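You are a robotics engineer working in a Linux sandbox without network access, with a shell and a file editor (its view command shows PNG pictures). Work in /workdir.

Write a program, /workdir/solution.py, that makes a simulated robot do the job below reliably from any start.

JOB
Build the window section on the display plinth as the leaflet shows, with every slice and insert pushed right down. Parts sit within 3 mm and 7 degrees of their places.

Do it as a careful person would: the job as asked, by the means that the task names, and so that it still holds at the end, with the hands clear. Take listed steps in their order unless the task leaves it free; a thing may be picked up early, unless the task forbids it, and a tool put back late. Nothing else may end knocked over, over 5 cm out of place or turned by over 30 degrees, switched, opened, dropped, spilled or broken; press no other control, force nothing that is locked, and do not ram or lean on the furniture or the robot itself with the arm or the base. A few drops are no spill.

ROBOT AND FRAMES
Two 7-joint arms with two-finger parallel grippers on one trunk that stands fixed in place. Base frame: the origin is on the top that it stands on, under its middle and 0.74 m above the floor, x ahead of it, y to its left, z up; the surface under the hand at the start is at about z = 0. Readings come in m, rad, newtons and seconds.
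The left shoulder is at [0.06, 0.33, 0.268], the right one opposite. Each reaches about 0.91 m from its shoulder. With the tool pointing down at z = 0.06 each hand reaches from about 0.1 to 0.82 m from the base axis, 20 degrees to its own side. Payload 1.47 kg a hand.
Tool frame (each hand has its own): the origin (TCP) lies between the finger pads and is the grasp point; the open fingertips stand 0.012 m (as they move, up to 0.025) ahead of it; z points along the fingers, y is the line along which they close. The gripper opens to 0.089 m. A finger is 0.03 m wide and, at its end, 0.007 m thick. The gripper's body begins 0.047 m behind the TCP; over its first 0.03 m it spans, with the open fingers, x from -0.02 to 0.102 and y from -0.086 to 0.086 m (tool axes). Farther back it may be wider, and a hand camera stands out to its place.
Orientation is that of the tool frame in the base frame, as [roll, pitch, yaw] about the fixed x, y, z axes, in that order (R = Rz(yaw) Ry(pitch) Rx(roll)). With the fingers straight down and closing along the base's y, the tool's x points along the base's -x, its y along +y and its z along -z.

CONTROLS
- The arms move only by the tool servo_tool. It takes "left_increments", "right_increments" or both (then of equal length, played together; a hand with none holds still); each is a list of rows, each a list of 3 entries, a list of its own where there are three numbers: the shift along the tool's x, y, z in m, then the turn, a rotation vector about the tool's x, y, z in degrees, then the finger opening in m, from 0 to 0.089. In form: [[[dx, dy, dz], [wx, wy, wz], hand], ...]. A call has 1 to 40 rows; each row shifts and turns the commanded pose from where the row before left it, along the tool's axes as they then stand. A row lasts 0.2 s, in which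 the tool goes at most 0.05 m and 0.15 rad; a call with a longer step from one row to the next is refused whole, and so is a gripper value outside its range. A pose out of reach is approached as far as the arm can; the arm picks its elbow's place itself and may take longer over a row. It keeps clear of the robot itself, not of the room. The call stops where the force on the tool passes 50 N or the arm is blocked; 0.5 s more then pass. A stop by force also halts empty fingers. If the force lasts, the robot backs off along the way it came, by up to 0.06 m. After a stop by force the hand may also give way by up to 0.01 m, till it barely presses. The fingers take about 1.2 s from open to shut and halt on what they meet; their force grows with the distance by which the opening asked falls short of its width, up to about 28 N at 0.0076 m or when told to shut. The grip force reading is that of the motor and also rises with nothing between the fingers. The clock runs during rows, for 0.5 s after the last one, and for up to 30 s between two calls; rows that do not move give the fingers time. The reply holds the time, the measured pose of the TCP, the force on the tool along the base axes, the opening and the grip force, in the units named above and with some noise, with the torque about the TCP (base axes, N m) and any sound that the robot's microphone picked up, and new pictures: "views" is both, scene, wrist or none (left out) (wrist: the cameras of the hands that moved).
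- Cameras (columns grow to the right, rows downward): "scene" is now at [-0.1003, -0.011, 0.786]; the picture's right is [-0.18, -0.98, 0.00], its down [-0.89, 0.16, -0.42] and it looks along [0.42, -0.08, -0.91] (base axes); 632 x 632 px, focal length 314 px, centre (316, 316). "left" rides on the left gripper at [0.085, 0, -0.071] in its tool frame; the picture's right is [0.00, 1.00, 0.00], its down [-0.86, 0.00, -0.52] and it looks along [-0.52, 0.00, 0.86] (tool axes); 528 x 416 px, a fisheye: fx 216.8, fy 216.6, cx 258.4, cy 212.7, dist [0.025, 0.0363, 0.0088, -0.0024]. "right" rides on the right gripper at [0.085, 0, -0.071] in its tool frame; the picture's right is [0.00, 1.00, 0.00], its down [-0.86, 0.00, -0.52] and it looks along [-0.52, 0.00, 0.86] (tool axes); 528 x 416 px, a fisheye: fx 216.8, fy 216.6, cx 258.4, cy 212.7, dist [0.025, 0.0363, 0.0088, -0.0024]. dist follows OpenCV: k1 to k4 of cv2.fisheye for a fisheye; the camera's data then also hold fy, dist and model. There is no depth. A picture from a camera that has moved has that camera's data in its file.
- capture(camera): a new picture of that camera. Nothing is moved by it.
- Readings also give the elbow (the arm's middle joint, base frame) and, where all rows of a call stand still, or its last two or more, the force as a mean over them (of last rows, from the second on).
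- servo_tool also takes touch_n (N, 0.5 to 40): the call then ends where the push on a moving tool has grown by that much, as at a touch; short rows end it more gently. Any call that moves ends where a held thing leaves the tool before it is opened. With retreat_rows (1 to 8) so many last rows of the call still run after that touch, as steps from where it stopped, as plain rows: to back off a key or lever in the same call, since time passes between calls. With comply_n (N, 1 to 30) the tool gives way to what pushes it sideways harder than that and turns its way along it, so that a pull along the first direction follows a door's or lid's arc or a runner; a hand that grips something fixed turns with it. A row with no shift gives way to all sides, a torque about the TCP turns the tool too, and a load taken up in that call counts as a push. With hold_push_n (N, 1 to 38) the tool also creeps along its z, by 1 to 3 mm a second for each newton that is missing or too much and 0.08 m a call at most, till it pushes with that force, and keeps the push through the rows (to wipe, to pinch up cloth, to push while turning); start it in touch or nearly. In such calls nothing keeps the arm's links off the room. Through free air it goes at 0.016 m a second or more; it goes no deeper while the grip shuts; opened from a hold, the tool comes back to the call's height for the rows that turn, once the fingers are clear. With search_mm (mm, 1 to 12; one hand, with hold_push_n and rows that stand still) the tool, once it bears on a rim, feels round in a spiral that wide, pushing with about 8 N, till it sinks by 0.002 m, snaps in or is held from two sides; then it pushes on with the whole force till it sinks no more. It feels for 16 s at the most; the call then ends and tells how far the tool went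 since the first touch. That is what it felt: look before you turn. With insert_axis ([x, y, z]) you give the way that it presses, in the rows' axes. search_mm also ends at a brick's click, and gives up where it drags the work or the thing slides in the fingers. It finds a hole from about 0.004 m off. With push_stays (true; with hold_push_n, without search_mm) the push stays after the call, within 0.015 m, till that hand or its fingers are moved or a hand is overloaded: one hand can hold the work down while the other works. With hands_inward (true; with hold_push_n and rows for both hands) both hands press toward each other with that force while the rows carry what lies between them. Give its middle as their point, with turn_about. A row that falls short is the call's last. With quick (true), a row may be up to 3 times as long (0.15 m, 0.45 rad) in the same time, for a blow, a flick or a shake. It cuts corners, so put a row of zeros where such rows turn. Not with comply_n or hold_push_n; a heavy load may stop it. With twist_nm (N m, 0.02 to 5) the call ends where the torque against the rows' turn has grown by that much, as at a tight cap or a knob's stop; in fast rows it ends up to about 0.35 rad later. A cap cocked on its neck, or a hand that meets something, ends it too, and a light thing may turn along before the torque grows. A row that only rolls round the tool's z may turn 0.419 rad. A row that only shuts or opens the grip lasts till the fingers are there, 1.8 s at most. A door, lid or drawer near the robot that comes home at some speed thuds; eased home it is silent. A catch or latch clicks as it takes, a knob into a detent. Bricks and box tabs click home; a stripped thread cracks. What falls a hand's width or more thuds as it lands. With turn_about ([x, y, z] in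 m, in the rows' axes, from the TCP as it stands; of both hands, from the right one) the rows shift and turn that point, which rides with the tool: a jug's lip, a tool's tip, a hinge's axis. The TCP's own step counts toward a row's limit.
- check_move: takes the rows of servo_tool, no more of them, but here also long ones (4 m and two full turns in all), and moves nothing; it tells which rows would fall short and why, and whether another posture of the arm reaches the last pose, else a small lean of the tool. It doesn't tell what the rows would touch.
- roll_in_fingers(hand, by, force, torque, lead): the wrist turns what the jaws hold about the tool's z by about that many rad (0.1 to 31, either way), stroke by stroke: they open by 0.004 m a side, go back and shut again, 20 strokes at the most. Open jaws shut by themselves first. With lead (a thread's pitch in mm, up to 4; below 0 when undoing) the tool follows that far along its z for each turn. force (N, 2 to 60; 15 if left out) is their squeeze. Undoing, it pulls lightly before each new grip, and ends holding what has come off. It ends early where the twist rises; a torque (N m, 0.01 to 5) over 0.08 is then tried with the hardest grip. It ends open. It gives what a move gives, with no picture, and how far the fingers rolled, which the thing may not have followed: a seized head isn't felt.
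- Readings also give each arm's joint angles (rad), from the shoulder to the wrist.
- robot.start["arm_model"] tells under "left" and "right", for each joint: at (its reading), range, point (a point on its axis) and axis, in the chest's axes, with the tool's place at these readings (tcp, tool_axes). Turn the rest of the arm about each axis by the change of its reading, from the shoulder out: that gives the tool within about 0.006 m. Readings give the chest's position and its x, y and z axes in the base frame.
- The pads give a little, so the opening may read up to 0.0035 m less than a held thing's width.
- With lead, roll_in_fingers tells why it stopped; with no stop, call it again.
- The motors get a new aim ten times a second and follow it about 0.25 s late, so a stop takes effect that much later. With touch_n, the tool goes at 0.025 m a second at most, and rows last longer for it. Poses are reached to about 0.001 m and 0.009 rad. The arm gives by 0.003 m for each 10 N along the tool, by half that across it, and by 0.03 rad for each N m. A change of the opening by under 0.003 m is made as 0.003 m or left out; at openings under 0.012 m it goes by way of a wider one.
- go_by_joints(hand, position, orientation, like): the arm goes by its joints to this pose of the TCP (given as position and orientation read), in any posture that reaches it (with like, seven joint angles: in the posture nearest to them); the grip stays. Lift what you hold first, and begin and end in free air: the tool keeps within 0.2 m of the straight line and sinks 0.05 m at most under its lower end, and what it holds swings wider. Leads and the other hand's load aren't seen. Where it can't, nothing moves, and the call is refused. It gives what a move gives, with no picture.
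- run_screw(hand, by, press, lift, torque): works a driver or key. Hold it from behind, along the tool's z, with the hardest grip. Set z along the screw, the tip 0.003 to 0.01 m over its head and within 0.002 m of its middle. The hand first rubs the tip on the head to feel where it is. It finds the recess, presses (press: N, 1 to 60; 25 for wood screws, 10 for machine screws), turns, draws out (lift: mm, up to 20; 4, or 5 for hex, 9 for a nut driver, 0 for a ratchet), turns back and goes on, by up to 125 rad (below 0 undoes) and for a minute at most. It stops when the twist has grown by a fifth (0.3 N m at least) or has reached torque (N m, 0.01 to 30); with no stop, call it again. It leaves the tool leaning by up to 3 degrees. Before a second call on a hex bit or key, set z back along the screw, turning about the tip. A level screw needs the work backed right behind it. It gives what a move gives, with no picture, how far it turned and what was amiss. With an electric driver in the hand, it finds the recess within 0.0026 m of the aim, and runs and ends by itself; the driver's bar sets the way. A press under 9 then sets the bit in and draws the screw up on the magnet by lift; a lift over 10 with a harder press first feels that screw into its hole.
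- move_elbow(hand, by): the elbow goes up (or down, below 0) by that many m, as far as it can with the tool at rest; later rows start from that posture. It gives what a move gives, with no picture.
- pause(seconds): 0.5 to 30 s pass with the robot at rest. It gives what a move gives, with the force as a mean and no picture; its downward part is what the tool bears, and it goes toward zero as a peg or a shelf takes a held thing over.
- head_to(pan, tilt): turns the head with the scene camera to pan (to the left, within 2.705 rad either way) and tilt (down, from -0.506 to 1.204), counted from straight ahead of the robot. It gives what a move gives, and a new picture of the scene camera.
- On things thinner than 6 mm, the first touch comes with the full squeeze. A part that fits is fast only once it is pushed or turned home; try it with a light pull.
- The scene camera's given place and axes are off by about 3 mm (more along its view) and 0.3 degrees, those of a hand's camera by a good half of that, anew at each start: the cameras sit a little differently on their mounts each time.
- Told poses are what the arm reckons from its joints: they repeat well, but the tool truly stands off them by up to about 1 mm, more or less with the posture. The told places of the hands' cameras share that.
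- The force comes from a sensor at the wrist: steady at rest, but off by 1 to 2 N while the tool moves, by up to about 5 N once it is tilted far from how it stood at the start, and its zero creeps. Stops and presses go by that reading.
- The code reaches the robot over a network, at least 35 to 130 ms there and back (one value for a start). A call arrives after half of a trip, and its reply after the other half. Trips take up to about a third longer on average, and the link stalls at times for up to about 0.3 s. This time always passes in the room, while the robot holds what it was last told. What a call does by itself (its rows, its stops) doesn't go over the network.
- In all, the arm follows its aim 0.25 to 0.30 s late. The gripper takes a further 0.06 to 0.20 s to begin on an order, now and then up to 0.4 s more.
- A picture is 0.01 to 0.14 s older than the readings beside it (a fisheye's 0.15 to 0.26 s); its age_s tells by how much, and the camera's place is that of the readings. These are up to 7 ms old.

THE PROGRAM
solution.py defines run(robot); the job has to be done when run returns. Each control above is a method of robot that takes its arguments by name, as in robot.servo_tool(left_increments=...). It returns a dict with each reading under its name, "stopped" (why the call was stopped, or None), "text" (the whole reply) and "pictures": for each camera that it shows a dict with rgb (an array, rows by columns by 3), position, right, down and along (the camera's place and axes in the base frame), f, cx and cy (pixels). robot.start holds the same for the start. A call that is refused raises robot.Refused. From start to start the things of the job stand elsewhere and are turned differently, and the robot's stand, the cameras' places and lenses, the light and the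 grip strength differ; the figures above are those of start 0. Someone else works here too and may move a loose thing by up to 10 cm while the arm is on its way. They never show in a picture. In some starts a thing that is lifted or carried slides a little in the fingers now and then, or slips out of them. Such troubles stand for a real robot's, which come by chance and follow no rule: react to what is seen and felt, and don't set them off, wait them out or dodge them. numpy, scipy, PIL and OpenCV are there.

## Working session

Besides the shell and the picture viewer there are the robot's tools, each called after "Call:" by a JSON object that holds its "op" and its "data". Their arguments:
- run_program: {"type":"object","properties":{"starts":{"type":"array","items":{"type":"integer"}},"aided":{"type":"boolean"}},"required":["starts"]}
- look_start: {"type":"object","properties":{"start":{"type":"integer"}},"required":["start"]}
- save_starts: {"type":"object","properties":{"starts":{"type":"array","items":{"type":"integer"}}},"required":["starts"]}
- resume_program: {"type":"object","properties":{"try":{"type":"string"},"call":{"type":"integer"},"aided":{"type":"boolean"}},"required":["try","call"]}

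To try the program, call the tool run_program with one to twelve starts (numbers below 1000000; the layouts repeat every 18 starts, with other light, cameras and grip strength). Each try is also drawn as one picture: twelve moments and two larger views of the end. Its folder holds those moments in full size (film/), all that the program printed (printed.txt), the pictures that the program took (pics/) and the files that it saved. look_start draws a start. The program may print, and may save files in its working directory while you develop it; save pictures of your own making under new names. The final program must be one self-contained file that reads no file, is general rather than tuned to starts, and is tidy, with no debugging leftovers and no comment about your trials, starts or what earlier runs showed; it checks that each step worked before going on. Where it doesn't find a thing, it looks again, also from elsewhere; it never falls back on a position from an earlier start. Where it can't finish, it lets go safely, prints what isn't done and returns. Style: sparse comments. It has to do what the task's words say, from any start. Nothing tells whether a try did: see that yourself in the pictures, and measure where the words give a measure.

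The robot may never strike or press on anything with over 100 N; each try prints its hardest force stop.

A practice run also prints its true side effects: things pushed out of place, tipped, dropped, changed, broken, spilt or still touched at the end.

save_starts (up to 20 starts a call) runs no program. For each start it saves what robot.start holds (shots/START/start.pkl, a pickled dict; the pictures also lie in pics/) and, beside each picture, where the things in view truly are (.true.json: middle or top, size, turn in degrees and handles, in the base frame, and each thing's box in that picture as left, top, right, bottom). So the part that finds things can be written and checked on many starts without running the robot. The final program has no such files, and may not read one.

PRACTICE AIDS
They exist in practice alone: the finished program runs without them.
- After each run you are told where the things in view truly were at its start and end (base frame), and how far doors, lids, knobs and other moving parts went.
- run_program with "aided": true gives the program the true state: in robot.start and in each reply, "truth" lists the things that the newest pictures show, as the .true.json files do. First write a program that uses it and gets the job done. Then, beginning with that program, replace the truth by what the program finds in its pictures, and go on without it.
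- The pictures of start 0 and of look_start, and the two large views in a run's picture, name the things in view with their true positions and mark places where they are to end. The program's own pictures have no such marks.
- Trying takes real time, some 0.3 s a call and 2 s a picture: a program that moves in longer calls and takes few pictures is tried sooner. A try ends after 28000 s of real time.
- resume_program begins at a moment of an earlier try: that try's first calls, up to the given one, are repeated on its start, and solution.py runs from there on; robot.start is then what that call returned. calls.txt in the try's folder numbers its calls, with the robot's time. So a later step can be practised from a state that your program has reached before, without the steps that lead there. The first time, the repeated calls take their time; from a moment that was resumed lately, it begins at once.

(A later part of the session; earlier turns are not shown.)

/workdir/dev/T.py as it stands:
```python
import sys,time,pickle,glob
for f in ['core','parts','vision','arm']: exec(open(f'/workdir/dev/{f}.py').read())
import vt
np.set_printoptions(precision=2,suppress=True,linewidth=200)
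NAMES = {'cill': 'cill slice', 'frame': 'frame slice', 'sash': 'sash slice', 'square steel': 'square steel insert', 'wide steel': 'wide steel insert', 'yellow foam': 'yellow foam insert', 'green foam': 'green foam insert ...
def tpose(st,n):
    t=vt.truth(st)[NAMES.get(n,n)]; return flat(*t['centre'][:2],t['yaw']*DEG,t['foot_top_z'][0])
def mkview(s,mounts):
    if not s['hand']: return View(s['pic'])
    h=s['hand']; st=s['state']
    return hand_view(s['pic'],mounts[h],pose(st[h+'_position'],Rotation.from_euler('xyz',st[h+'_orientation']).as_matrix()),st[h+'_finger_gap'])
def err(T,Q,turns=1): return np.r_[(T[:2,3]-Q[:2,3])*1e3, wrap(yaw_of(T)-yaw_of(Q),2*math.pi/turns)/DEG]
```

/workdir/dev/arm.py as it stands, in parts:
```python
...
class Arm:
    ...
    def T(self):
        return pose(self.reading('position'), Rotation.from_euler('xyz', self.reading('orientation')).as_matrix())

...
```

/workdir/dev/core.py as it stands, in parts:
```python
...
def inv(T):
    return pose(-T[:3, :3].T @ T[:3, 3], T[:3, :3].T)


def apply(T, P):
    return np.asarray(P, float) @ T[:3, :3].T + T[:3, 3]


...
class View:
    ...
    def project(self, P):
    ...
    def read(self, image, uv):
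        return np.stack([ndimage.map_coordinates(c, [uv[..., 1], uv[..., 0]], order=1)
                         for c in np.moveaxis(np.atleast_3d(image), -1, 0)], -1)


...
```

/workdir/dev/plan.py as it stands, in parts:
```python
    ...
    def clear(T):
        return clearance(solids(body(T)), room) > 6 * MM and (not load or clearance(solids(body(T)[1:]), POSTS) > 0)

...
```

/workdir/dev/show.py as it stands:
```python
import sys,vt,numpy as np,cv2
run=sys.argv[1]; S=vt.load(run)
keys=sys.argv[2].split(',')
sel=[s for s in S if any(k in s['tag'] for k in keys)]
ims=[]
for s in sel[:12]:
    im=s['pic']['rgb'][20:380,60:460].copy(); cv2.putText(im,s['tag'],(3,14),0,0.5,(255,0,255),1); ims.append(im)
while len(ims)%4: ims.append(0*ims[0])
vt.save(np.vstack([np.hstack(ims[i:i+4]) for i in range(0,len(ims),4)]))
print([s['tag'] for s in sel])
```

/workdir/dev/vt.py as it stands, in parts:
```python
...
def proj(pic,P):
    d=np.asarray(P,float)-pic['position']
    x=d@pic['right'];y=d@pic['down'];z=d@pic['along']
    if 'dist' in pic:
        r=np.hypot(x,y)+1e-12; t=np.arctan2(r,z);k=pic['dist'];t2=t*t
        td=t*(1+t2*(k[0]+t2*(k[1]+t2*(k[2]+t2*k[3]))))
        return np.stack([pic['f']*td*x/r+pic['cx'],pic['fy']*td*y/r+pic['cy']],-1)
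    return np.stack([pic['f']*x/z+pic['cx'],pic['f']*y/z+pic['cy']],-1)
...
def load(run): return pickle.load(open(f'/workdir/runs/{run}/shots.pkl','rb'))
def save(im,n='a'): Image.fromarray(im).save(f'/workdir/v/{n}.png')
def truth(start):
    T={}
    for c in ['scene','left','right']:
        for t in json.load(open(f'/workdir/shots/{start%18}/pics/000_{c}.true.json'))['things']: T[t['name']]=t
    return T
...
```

View /workdir/v/a.png

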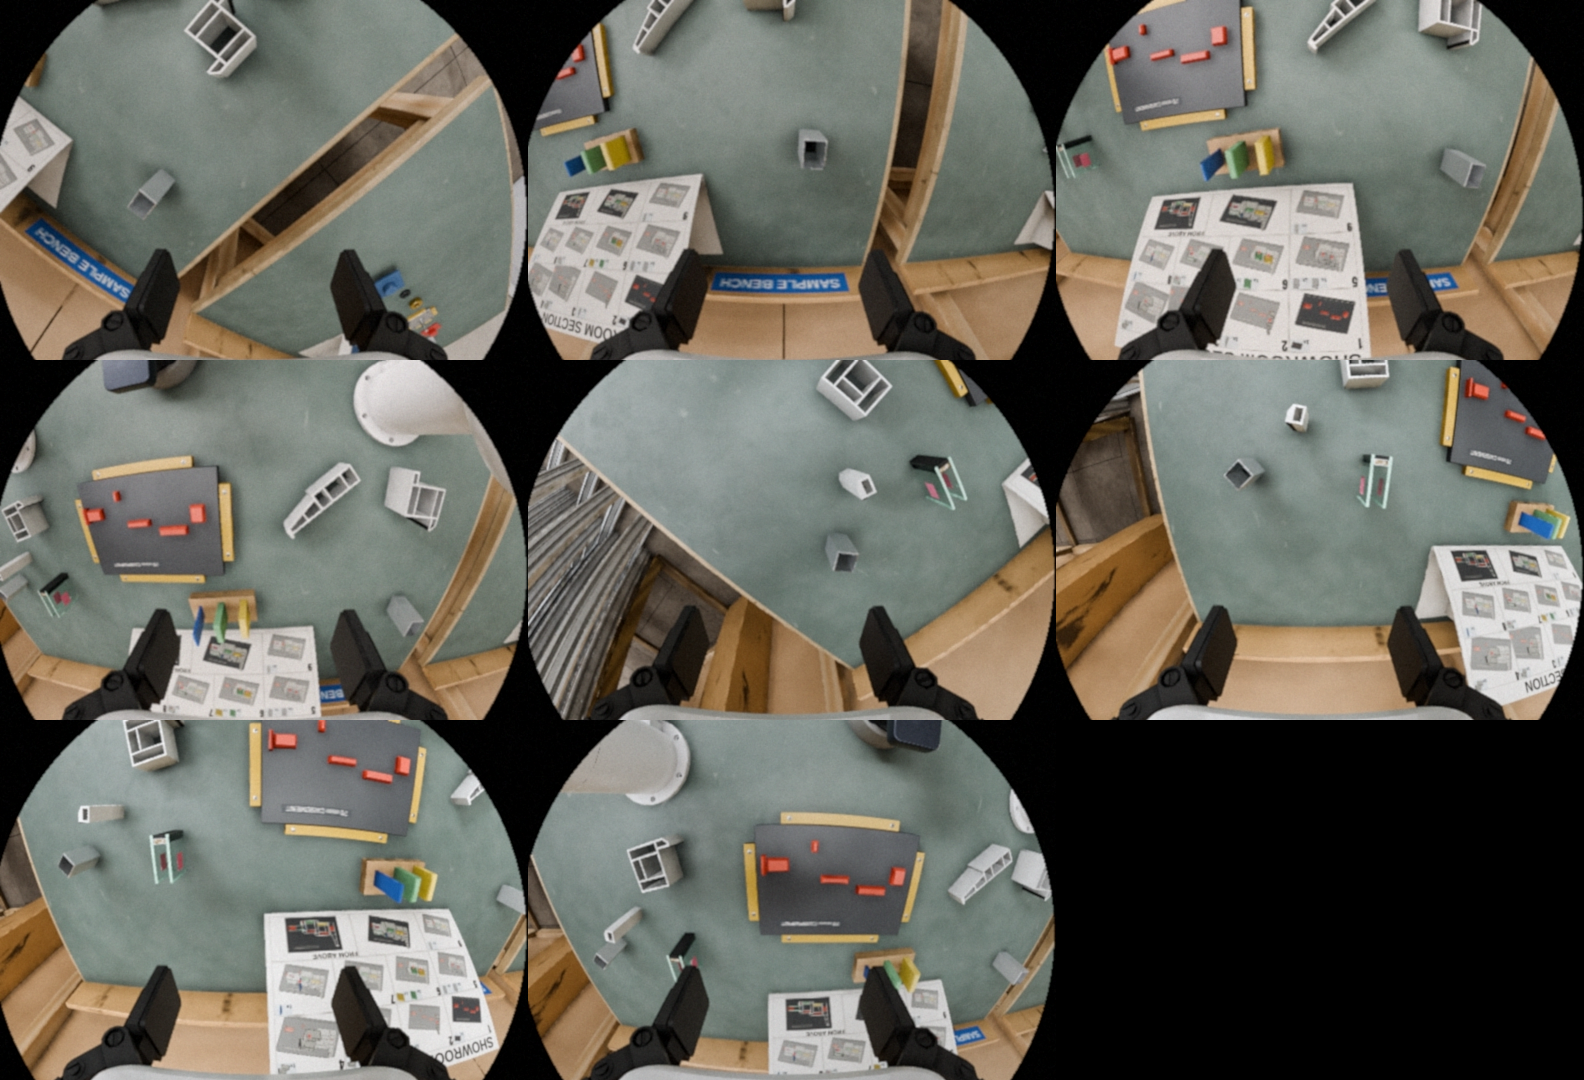

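View /workdir/v/b.png

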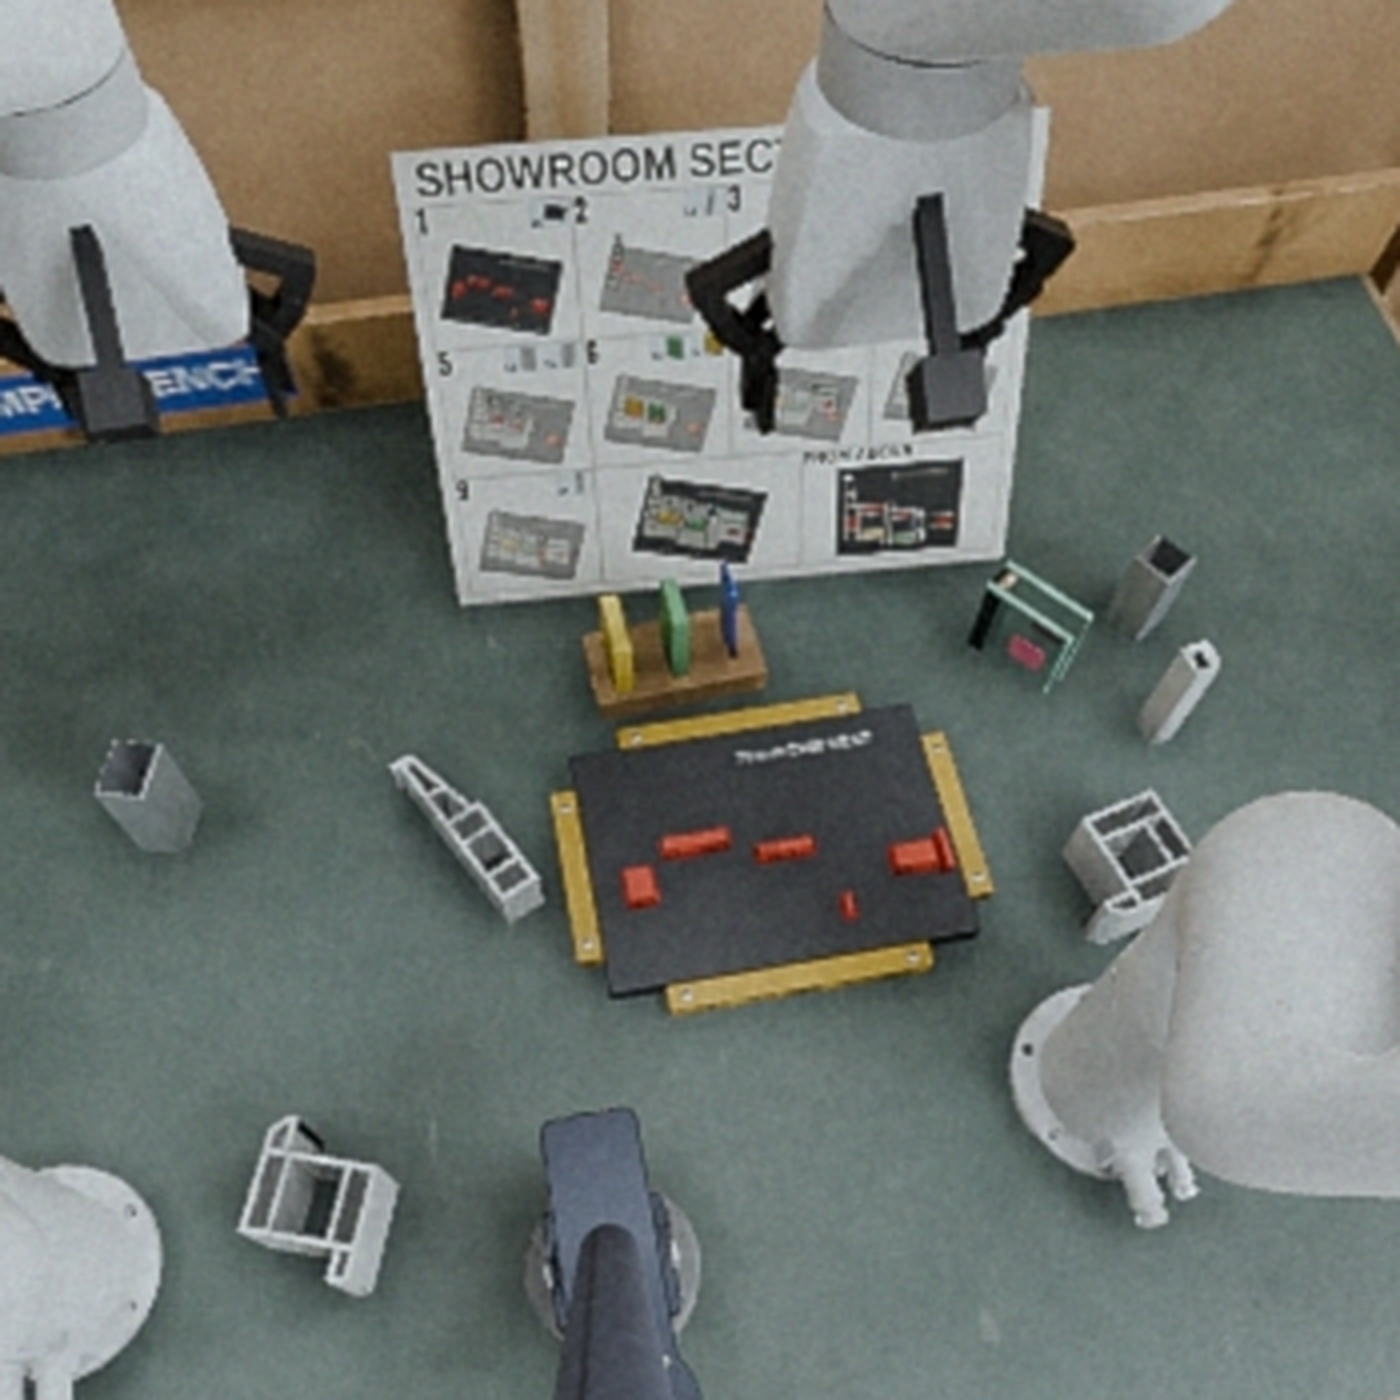

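```bash
cd /workdir/dev; python3 - <<'E'
exec(open('T.py').read())
sc=[]
for run in sorted(glob.glob('../runs/00[67]_*'))[:12]:
    S=pickle.load(open(run+'/shots.pkl','rb')); sc.append(S[0]['pic']['rgb'][110:410,110:510])
sc+= [0*sc[0]]*2
vt.save(np.vstack([np.hstack(sc[i:i+4]) for i in range(0,12,4)]),'b')
print(vt.truth(0)['leaflet']); print(vt.truth(0)['insert holder'])
E
```

```text
{'name': 'leaflet', 'centre': [0.584, -0.181, 0.133], 'size': [0.42, 0.193, 0.265], 'yaw': -94.0, 'tilt': 0, 'foot_top_z': [0.0, 0.265], 'box': [141, 202, 376, 353]}
{'name': 'insert holder', 'centre': [0.418, -0.113, 0.011], 'size': [0.124, 0.062, 0.022], 'yaw': -87.0, 'tilt': 0, 'foot_top_z': [0.0, 0.022], 'box': [264, 160, 330, 197]}
```

View /workdir/v/b.png

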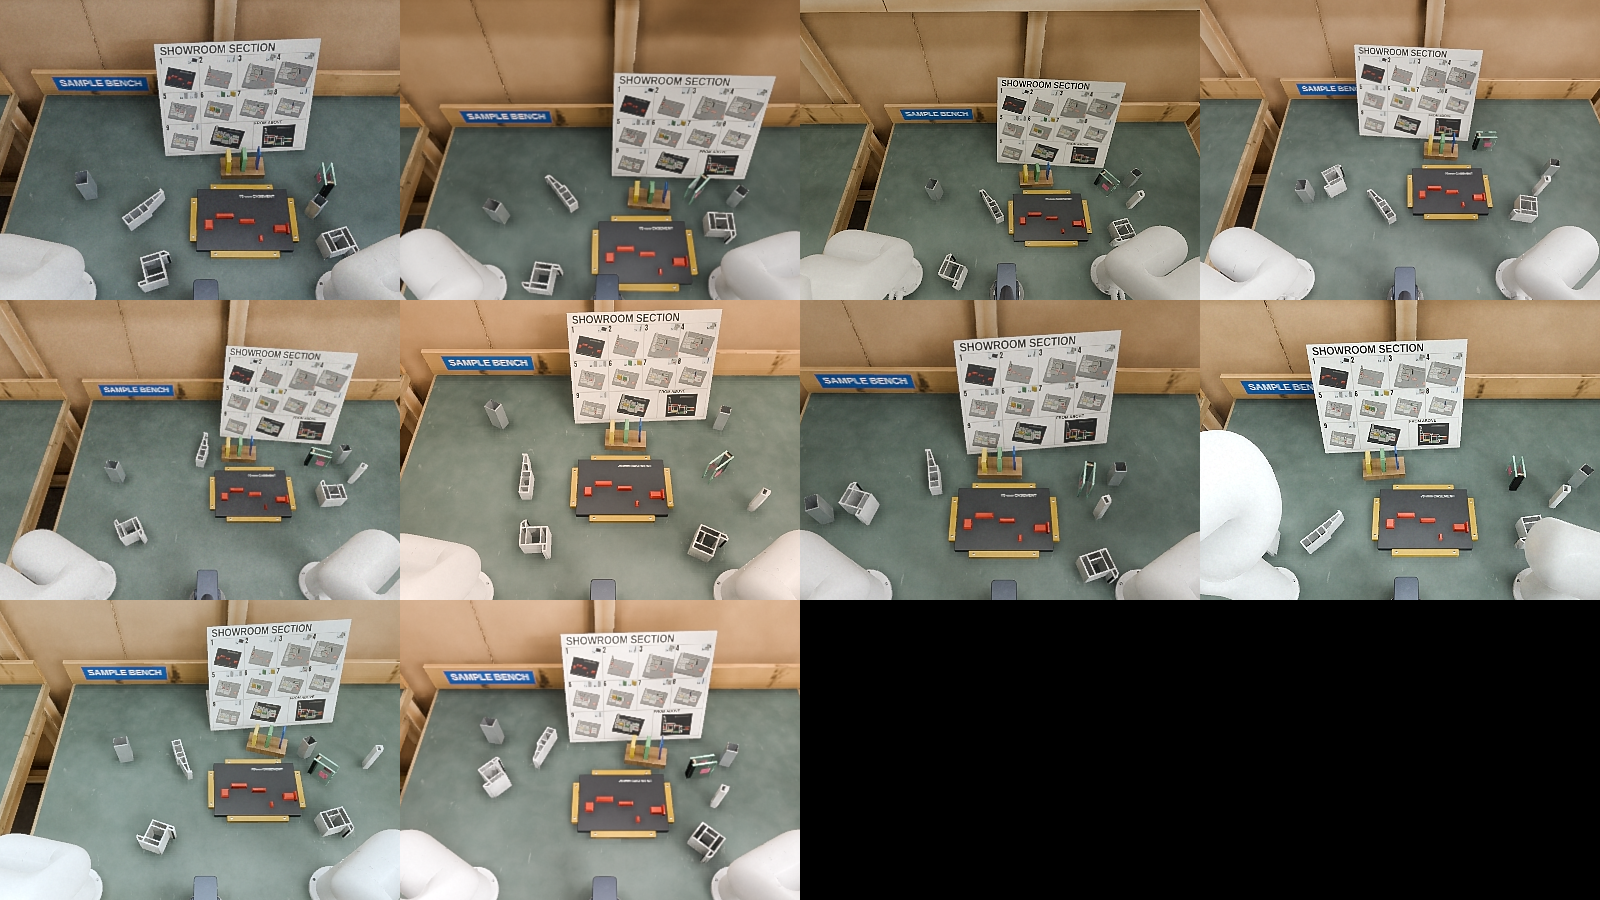

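```bash
cd /workdir/dev; cat > t5.py <<'E'
exec(open('T.py').read())
def fg(v):
    L=np.log(cv2.GaussianBlur(v.rgb,(0,0),1.0)+6)
    c=np.stack([L[...,0]-L[...,1],L[...,2]-L[...,1],L[...,1]],-1)
    X,Y=np.meshgrid(np.arange(0.1,0.6,0.005),np.arange(-0.5,0.45,0.005))
    P=np.stack([X,Y,0*X],-1).reshape(-1,3); uv=v.project(P)
    ok=(v.read(v.clear(),uv)[:,0]>.99)&(np.linalg.norm(P-v.T[:3,3],axis=1)<1.6*v.T[2,3])
    s=v.read(c,uv[ok]); m=np.median(s,0)
    for _ in range(3):
        k=np.hypot(*(s-m)[:,:2].T)<0.05; m=np.median(s[k],0)
    return c,m,s[k].std(0)
rows=[]
for run,i in [('007_start30',2),('007_start26',7),('006_start2',6),('007_start33',3)]:
    S=vt.load(run); mounts={'left':np.eye(4),'right':np.eye(4)}
    v=[mkview(s,mounts) for s in S if s['tag']=='survey'][i]
    c,m,sd=fg(v); print(m,sd*10)
    d=c-m
    g=lambda a,k:np.repeat(np.clip(128+a*k,0,255).astype(np.uint8)[...,None],3,2)
    rows.append(np.hstack([v.rgb.astype(np.uint8),g(d[...,0],600),g(d[...,1],600)])[:300])
vt.save(np.vstack(rows))
E
python3 t5.py
```

```text
[-0.07 -0.06  4.94] [0.15 0.15 1.5 ]
[-0.04 -0.09  5.03] [0.11 0.14 1.22]
[-0.07 -0.08  4.77] [0.16 0.1  1.6 ]
[-0.07 -0.03  4.92] [0.14 0.13 1.15]
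```

View /workdir/v/a.png

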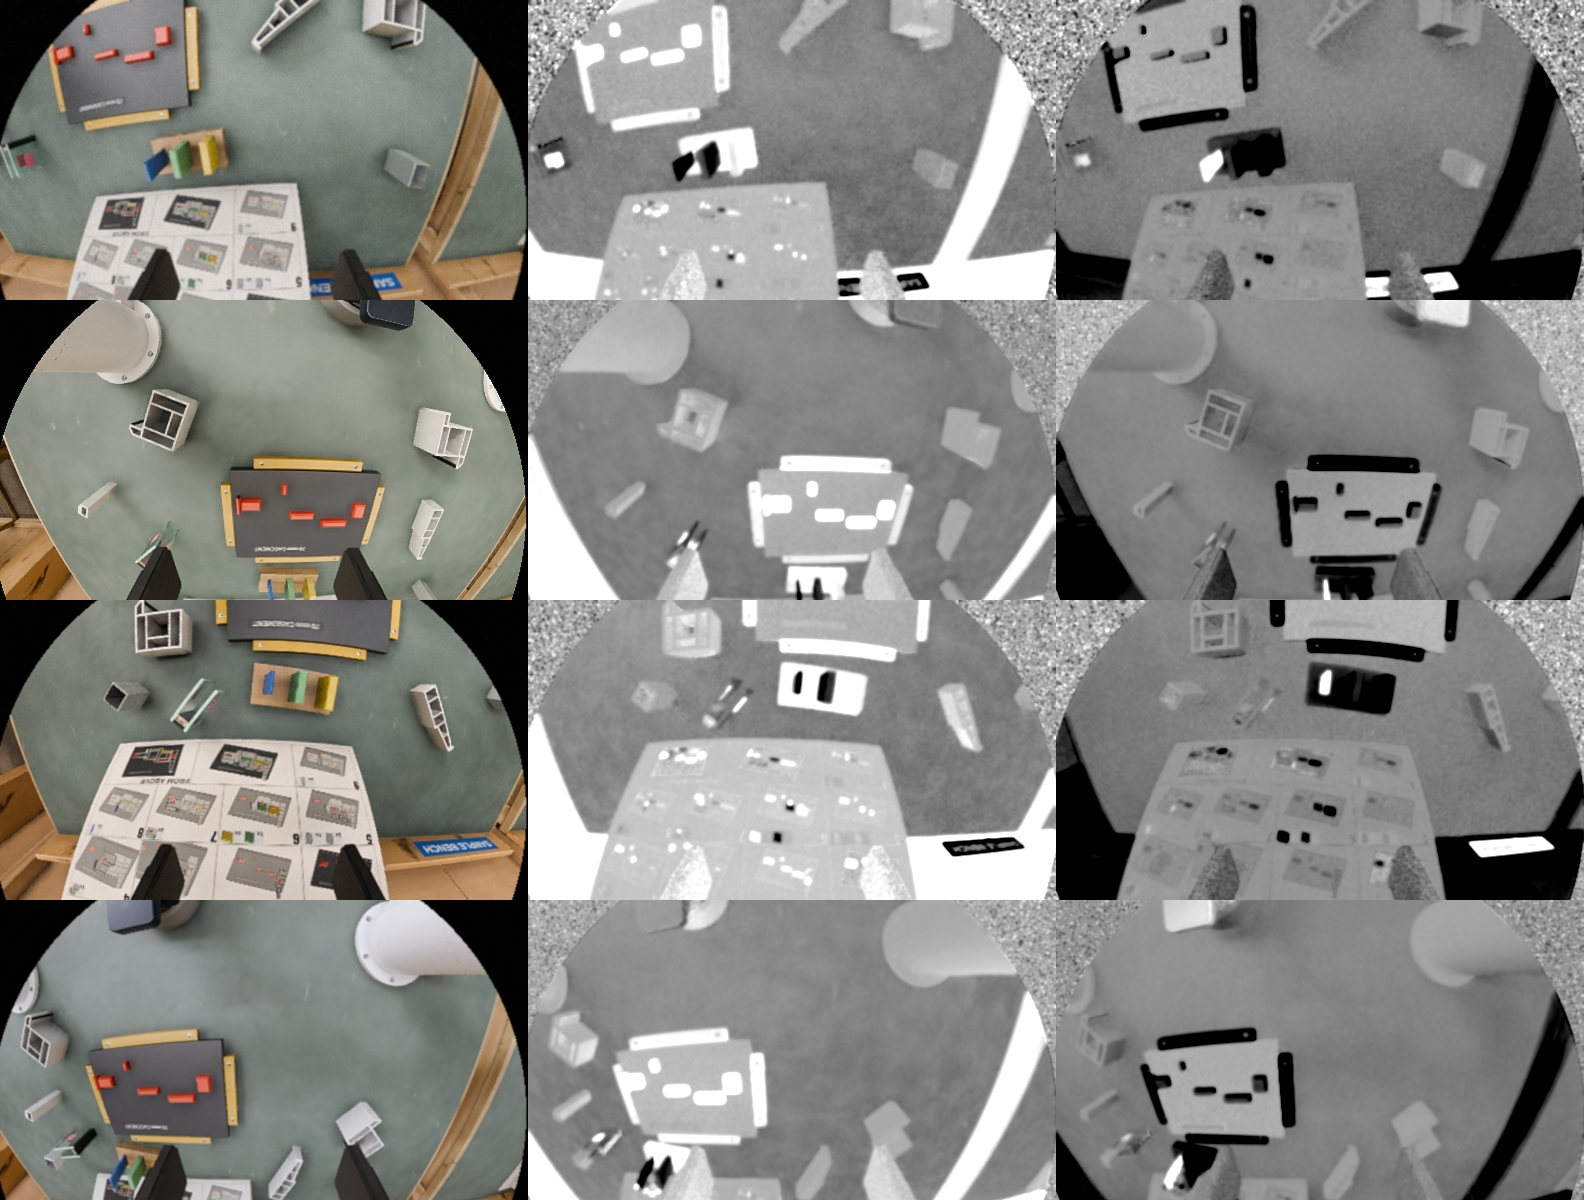

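```bash
cd /workdir/dev; cat > t6.py <<'E'
exec(open('T.py').read())
for run in ['026_start1','026_start6','026_start2']:
    S=vt.load(run)
    for h in ('left','right'):
        out=[]
        for s in [s for s in S if s['hand']==h][::3]:
            v=mkview(s,{h:s['mount']})
            L=np.log(cv2.GaussianBlur(v.rgb,(0,0),1.0)+6)
            c=np.stack([L[...,0]-L[...,1],L[...,2]-L[...,1],L[...,1]],-1)
            X,Y=np.meshgrid(np.arange(0.1,0.6,0.005),np.arange(-0.5,0.45,0.005))
            P=np.stack([X,Y,0*X],-1).reshape(-1,3); uv=v.project(P)
            Pl=s['where']['plinth']; q=apply(inv(Pl),P)
            ok=(v.read(v.clear(),uv)[:,0]>.99)&(np.linalg.norm(P-v.T[:3,3],axis=1)<2.0*v.T[2,3])&((abs(q[:,0])>.17)|(q[:,1]<-.12))
            if ok.sum()<20: out.append('-'); continue
            m=np.median(v.read(c,uv[ok]),0); out.append('%.0f,%.0f,%.1f'%(m[0]*100,m[1]*100,m[2]))
        print(run,h,' '.join(out))
E
python3 t6.py; python3 show.py 026_start6 "pre yellow,side yellow,lift yellow,hover yellow,in yellow,after yellow,pre bridge,side bridge,hover bridge,after bridge,hover wide,after wide"
```

```text
026_start1 left -7,-4,5.0 -8,-4,5.0 -8,-5,4.9 -8,-6,4.8 -7,-4,4.9
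026_start1 right -8,-4,5.0 -9,-5,4.8 -7,-3,5.0 -9,-4,5.0 -9,-3,5.0
026_start6 left -8,-9,4.8 -8,-11,4.8 -8,-9,4.9 -9,-10,4.9 -7,-8,5.0 -7,-8,5.0 -8,-9,4.9 -8,-10,5.0
026_start6 right -8,-13,4.9 -9,-14,4.8 -7,-13,4.9 -7,-12,5.0 -9,-13,4.8 -9,-13,4.9 -9,-13,4.9 -8,-13,4.9 -7,-14,4.7 -8,-12,4.9 -8,-13,4.9 -8,-13,4.8 -6,-14,4.8 -8,-13,4.9 -8,-13,4.8 -8,-13,5.0
026_start2 left -7,-8,4.7 -10,-8,4.6 -9,-7,4.7 -10,-7,4.8 -10,-7,4.8 -10,-7,4.8 -10,-7,4.8
026_start2 right -5,-8,4.9 -7,-9,4.7 -3,-9,4.7 -7,-8,4.8 -6,-8,4.7 -5,-8,4.7
['hover wide steel', 'after wide steel', 'pre yellow foam', 'side yellow foam', 'lift yellow foam', 'hover yellow foam', 'in yellow foam', 'after yellow foam', 'pre bridge', 'side bridge', 'hover bridge', 'after bridge']
```

View /workdir/v/a.png

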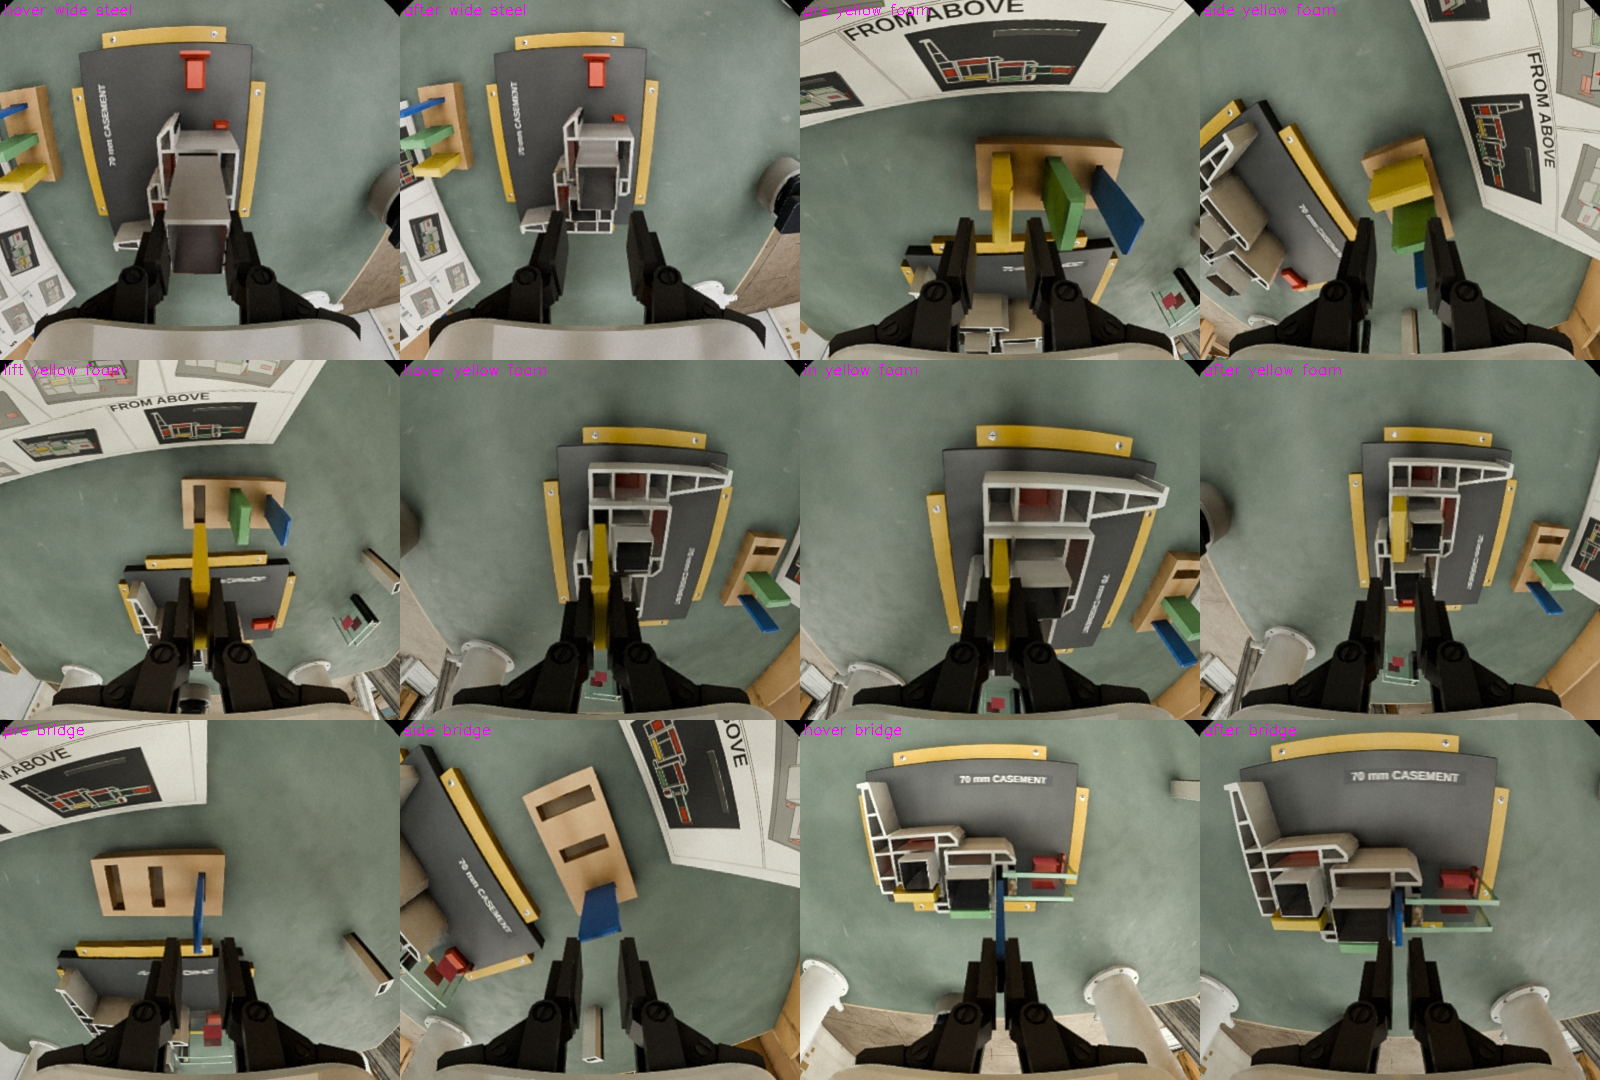

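```bash
cd /workdir/dev; python3 - <<'E'
exec(open('T.py').read())
ims=[]
for run in ['026_start7','023_start3']:
    S=vt.load(run)
    for s in S:
        if s['tag'].startswith(('lying','lost')):
            n=s['tag'].split(' ',1)[1]; t=s['truth'][NAMES[n]]; print(run,s['tag'],t)
            uv=vt.proj(s['pic'],t['centre']).astype(int); x,y=np.clip(uv,[80,80],[448,336])
            ims.append(cv2.resize(s['pic']['rgb'][y-80:y+80,x-80:x+80],None,fx=2.5,fy=2.5,interpolation=cv2.INTER_CUBIC))
S=vt.load('026_start6')
for s in S:
    if s['tag'] in('pre bead','lift bead','hover bead','after bead'): ims.append(cv2.resize(s['pic']['rgb'][130:330,160:360],None,fx=2,fy=2,interpolation=cv2.INTER_CUBIC))
while len(ims)%4: ims.append(0*ims[0])
vt.save(np.vstack([np.hstack(ims[i:i+4]) for i in range(0,len(ims),4)]))
E
```

```text
026_start7 lost bead {'name': 'bead slice', 'centre': [0.46, -0.451, 0.011], 'size': [0.02, 0.022, 0.09], 'yaw': -134.0, 'tilt': 90, 'foot_top_z': [0.0, 0.022]}
026_start7 lying bead {'name': 'bead slice', 'centre': [0.46, -0.451, 0.011], 'size': [0.02, 0.022, 0.09], 'yaw': -134.0, 'tilt': 90, 'foot_top_z': [0.0, 0.022]}
026_start7 lying bead {'name': 'bead slice', 'centre': [0.46, -0.451, 0.011], 'size': [0.02, 0.022, 0.09], 'yaw': -134.0, 'tilt': 90, 'foot_top_z': [0.0, 0.022]}
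026_start7 lying bead {'name': 'bead slice', 'centre': [0.46, -0.451, 0.011], 'size': [0.02, 0.022, 0.09], 'yaw': -134.0, 'tilt': 90, 'foot_top_z': [0.0, 0.022]}
```

View /workdir/v/a.png

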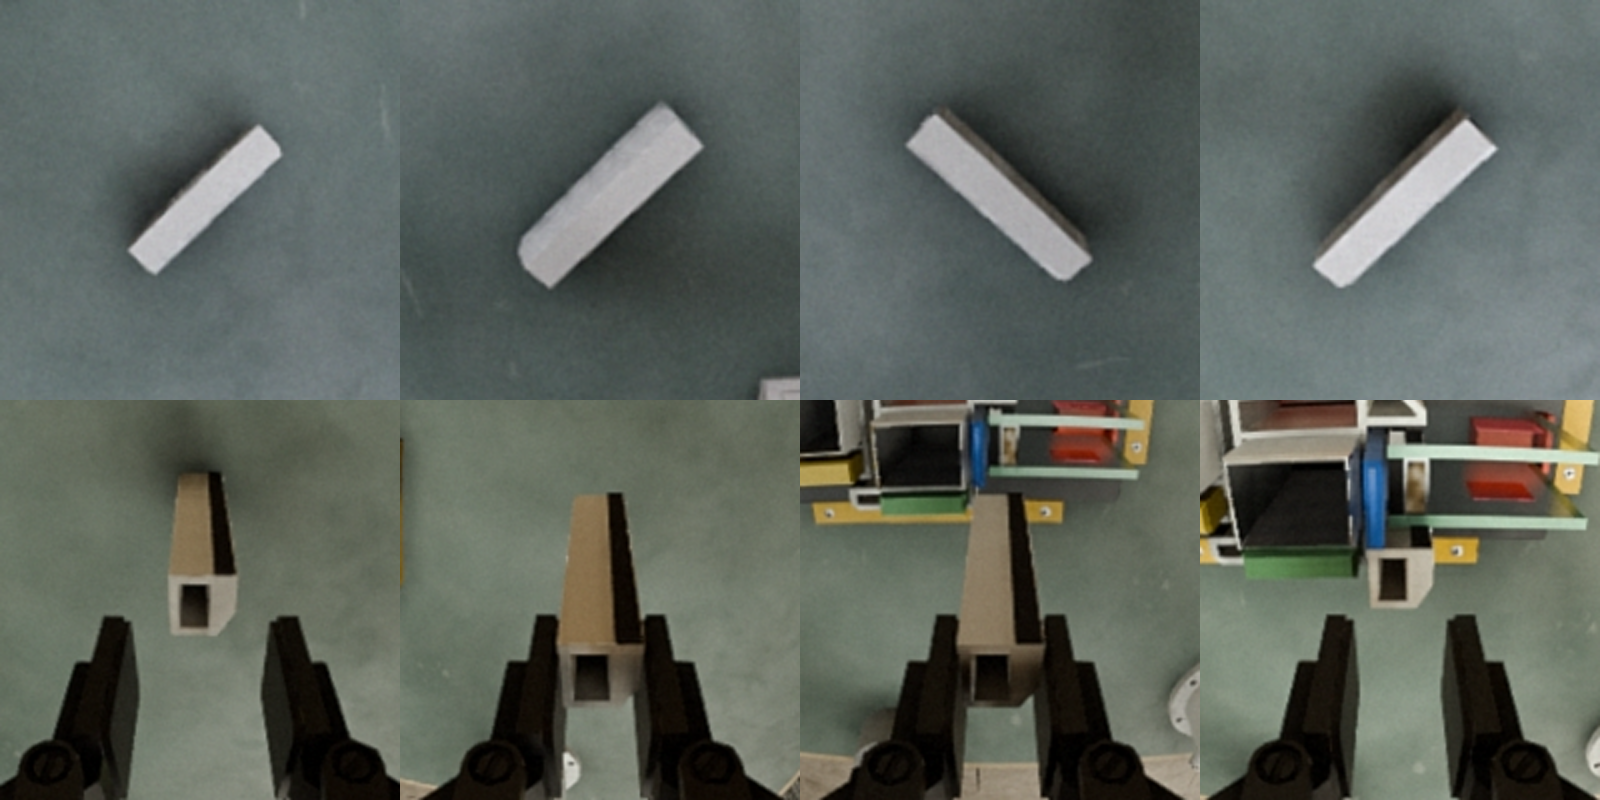

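```bash
cd /workdir/dev; python3 - <<'E'
exec(open('T.py').read())
for run in sorted(glob.glob('../runs/026*')):
    S=pickle.load(open(run+'/shots.pkl','rb')); last={}
    for i,s in enumerate(S):
        for t in s['state'].get('truth',[]):
            n=t['name']; c=np.array(t['centre'])
            if n in last and np.linalg.norm(c-last[n][0])>0.02 and c[2]<0.06 and last[n][0][2]<0.06 and t['foot_top_z'][0]<0.01:
                print(run[-6:],n,'moved',c-last[n][0],'yaw',last[n][2],t['yaw'],'between',last[n][1],'and',s['tag'])
            last[n]=(c,s['tag'],t['yaw'])
E
grep -h -B3 -A2 -E "^(LIFT|CARRY)" ../runs/026*/printed.txt | cut -c1-220 | grep -E "^(---|LIFT|CARRY|LOST)"; grep -h LOST ../runs/026*/printed.txt | cut -c1-100
```

```text
start4 cill slice moved [ 0.06 -0.03  0.  ] yaw -97.0 -98.0 between calib and pre cill
start5 sash slice moved [-0.08 -0.   -0.  ] yaw -90.0 -82.0 between lift green foam and hover green foam
start6 sash slice moved [0.02 0.1  0.  ] yaw 144.0 144.0 between after frame and pre sash
start7 sash slice moved [0.01 0.06 0.  ] yaw -111.0 -107.0 between after frame and pre sash
start7 bead slice moved [ 0.05 -0.04 -0.03] yaw -91.0 -134.0 between pre bead and lost bead
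--- square steel: 2 checks right cost 0.02 lean 0 w 0.031 yaw -208->-180 short 0 final True t 162.9
LIFT stopped in row 5 (right hand): the held thing left the tool; the commanded pose is now the measured one time: 174.8
--- wide steel: 2 checks left cost 0.76 lean -15 w 0.032 yaw 68->90 short 0 final True t 259.6
LIFT stopped in row 6 (left hand): the held thing left the tool; the commanded pose is now the measured one time: 271.4
--- sash: 4 checks left cost 2.38 lean 15 w 0.068 yaw 92->90 short 0 final True t 131.3
LIFT stopped in row 7 (left hand): the held thing left the tool; the commanded pose is now the measured one time: 145.6
--- bead: 2 checks right cost 0.11 lean 0 w 0.02 yaw -181->-180 short 11 final True t 570.6
LIFT stopped in row 9 (right hand): the held thing left the tool; the commanded pose is now the measured one time: 582.4
LOST square steel [ 0.29 -0.54  0.15] 0.0  0.01]
LOST wide steel [0.27 0.32 0.17] 0.0 0.06, 0.0]
LOST sash [0.13 0.2  0.15] 0.0597 13, 0.01]
LOST bead [ 0.4  -0.41  0.23] 0.0116 , 0.01, 0.0]
```

```bash
cd /workdir/dev; python3 - <<'E'
exec(open('T.py').read())
S=vt.load('026_start5')
for s in S:
    for t in s['state'].get('truth',[]):
        if t['name']=='sash slice' and s['state']['time']>230: print(s['tag'],s['state']['time'],t['centre'],t['yaw'],t['tilt'],t['foot_top_z'])
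E
grep -n -A22 "^--- green" ../runs/026_start5/printed.txt | cut -c1-170; python3 show.py 026_start5 "pressed wide,pressed yellow,pre green,lift green,hover green,in green,after green,pressed green"
```

```text
pressed square steel 234.0 [0.323, -0.159, 0.048] -90.0 0 [0.018, 0.078]
pre wide steel 241.6 [0.323, -0.159, 0.048] -90.0 0 [0.018, 0.078]
lift wide steel 250.0 [0.323, -0.159, 0.048] -90.0 0 [0.018, 0.078]
hover wide steel 255.9 [0.323, -0.159, 0.048] -90.0 0 [0.018, 0.078]
in wide steel 275.7 [0.323, -0.159, 0.048] -89.0 0 [0.018, 0.078]
after wide steel 279.4 [0.323, -0.159, 0.048] -89.0 0 [0.018, 0.078]
pressed wide steel 310.1 [0.322, -0.16, 0.049] -89.0 1 [0.018, 0.08]
pre yellow foam 320.0 [0.323, -0.16, 0.048] -90.0 0 [0.018, 0.078]
side yellow foam 323.6 [0.323, -0.16, 0.048] -90.0 0 [0.018, 0.078]
lift yellow foam 333.8 [0.323, -0.16, 0.048] -90.0 0 [0.018, 0.078]
hover yellow foam 338.1 [0.323, -0.16, 0.048] -90.0 0 [0.018, 0.078]
in yellow foam 365.4 [0.323, -0.159, 0.048] -90.0 0 [0.018, 0.078]
after yellow foam 369.9 [0.323, -0.159, 0.048] -90.0 0 [0.018, 0.078]
pressed yellow foam 396.5 [0.323, -0.159, 0.048] -90.0 0 [0.018, 0.078]
pre green foam 400.2 [0.323, -0.159, 0.048] -90.0 0 [0.018, 0.078]
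side green foam 403.9 [0.323, -0.159, 0.048] -90.0 0 [0.018, 0.078]
lift green foam 414.9 [0.323, -0.159, 0.048] -90.0 0 [0.018, 0.078]
hover green foam 419.1 [0.241, -0.161, 0.046] -82.0 109 [0.002, 0.09]
in green foam 443.1 [0.241, -0.161, 0.046] -82.0 109 [0.002, 0.09]
after green foam 448.4 [0.241, -0.161, 0.046] -82.0 109 [0.002, 0.09]
pre glazing 452.8 [0.241, -0.161, 0.046] -82.0 109 [0.002, 0.09]
lift glazing 460.9 [0.241, -0.161, 0.046] -82.0 109 [0.002, 0.09]
hover glazing 464.6 [0.241, -0.161, 0.046] -82.0 109 [0.002, 0.09]
in glazing 484.1 [0.241, -0.161, 0.046] -82.0 109 [0.002, 0.09]
after glazing 488.0 [0.241, -0.161, 0.046] -82.0 109 [0.002, 0.09]
pre bridge 492.8 [0.241, -0.161, 0.046] -82.0 109 [0.002, 0.09]
side bridge 496.5 [0.241, -0.161, 0.046] -82.0 109 [0.002, 0.09]
lift bridge 507.4 [0.241, -0.161, 0.046] -82.0 109 [0.002, 0.09]
hover bridge 510.4 [0.241, -0.161, 0.046] -82.0 109 [0.002, 0.09]
in bridge 531.8 [0.241, -0.161, 0.046] -82.0 109 [0.002, 0.09]
after bridge 535.2 [0.241, -0.161, 0.046] -82.0 109 [0.002, 0.09]
pre bead 539.9 [0.241, -0.161, 0.046] -82.0 109 [0.002, 0.09]
lift bead 547.9 [0.241, -0.161, 0.046] -82.0 109 [0.002, 0.09]
hover bead 551.7 [0.241, -0.161, 0.046] -82.0 109 [0.002, 0.09]
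stuck 561.8 [0.241, -0.161, 0.046] -82.0 109 [0.002, 0.09]
108:--- green foam: 2 checks right cost 0.67 lean 0 w 0.0115 yaw -183->-90 short 26 final True t 396.5
109-pre fit [-3.64  0.44 -0.    0.09  4.29 -0.22] 0.79 160
110-grip True None 0.0073 27.7 [0.1 0.2 0.5]
111-INHAND lift green foam [ 0.8  -0.26 -0.71] 0
112-lift held [ -4.51   0.15  11.62   0.42 -22.53   0.23] 0.43 92 vs truth [-37.22   0.39  -5.47   0.41  22.53  -0.2 ] 0.0067
113-hover held [ -5.25  -0.15  12.9   -0.16 -24.76  -0.13] 0.46 90 vs truth [-40.99  -0.16  -5.5   -0.04  24.81   0.37] 0 0.0067
114-INHAND hover green foam [ 0.77 -0.2  -0.81] 0
115-host [ 3.97  0.14  0.01 -0.    0.   -0.1 ] 0.09 386
116-settled [ 0.38  0.4  -0.4   0.17  0.06  0.05] F [0.1 0.2 0.3]
117-before release [  7. -61.  37.   0.   0. 180.] 1 [0.055, 0.135] [0.  0.1 0.4]
118-after [-1.9   0.94  2.03 -0.26 -0.56 -2.27] 0.72 84 truth [ 12. -63.  -0.   0.   0. 177.] 0 [0.018, 0.098]
119---- glazing: 2 checks right cost 0.02 lean 0 w 0.028 yaw -108->-90 short 0 final True t 448.4
120-pre fit [-0.85  0.27  0.    0.    0.   -0.49] 0.67 321
121-grip True None 0.028 16.4 [-0.2  0.   0.8]
122-INHAND lift glazing [-0.81 -0.5  -0.38] 0
123-lift held [-0.34  0.72  0.07  0.7   0.07  0.01] 0.47 277 vs truth [-0.76 -0.44  0.35 -0.7   0.07 -0.5 ] 0.028
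124-hover held [-0.03  0.11 -0.03 -0.54 -0.17  0.05] 0.52 277 vs truth [ 0.37  0.68  0.09  0.47 -0.28 -0.39] 0 0.028
125-INHAND hover glazing [-0.06 -0.38 -0.67] 0
126-host [0. 0. 0. 0. 0. 0.] 0.0 0
127-settled [-1.36 -2.14  0.16 -0.05  0.18  0.22] F [ 0.   0.1 -0.9]
128-  h [ 0.3  0.  -3. ] [ 0.39  0.25  0.07 -0.05  0.07  0.11] F [-0.4  0.3  0.5] stopped in row 1 (right hand): the force on the tool changed by as much as was asked; th
129-before release [ 74. -32.  -0.   0.   0.   0.] 0 [0.018, 0.093] [0.  0.2 0.4]
130-after [ 0.34  0.23 -0.1  -0.04 -0.07  0.2 ] 0.76 220 truth [ 74. -32.  -0.   0.   0.   0.] 0 [0.018, 0.093]
['pressed wide steel', 'pressed yellow foam', 'pre green foam', 'lift green foam', 'hover green foam', 'in green foam', 'after green foam']
```

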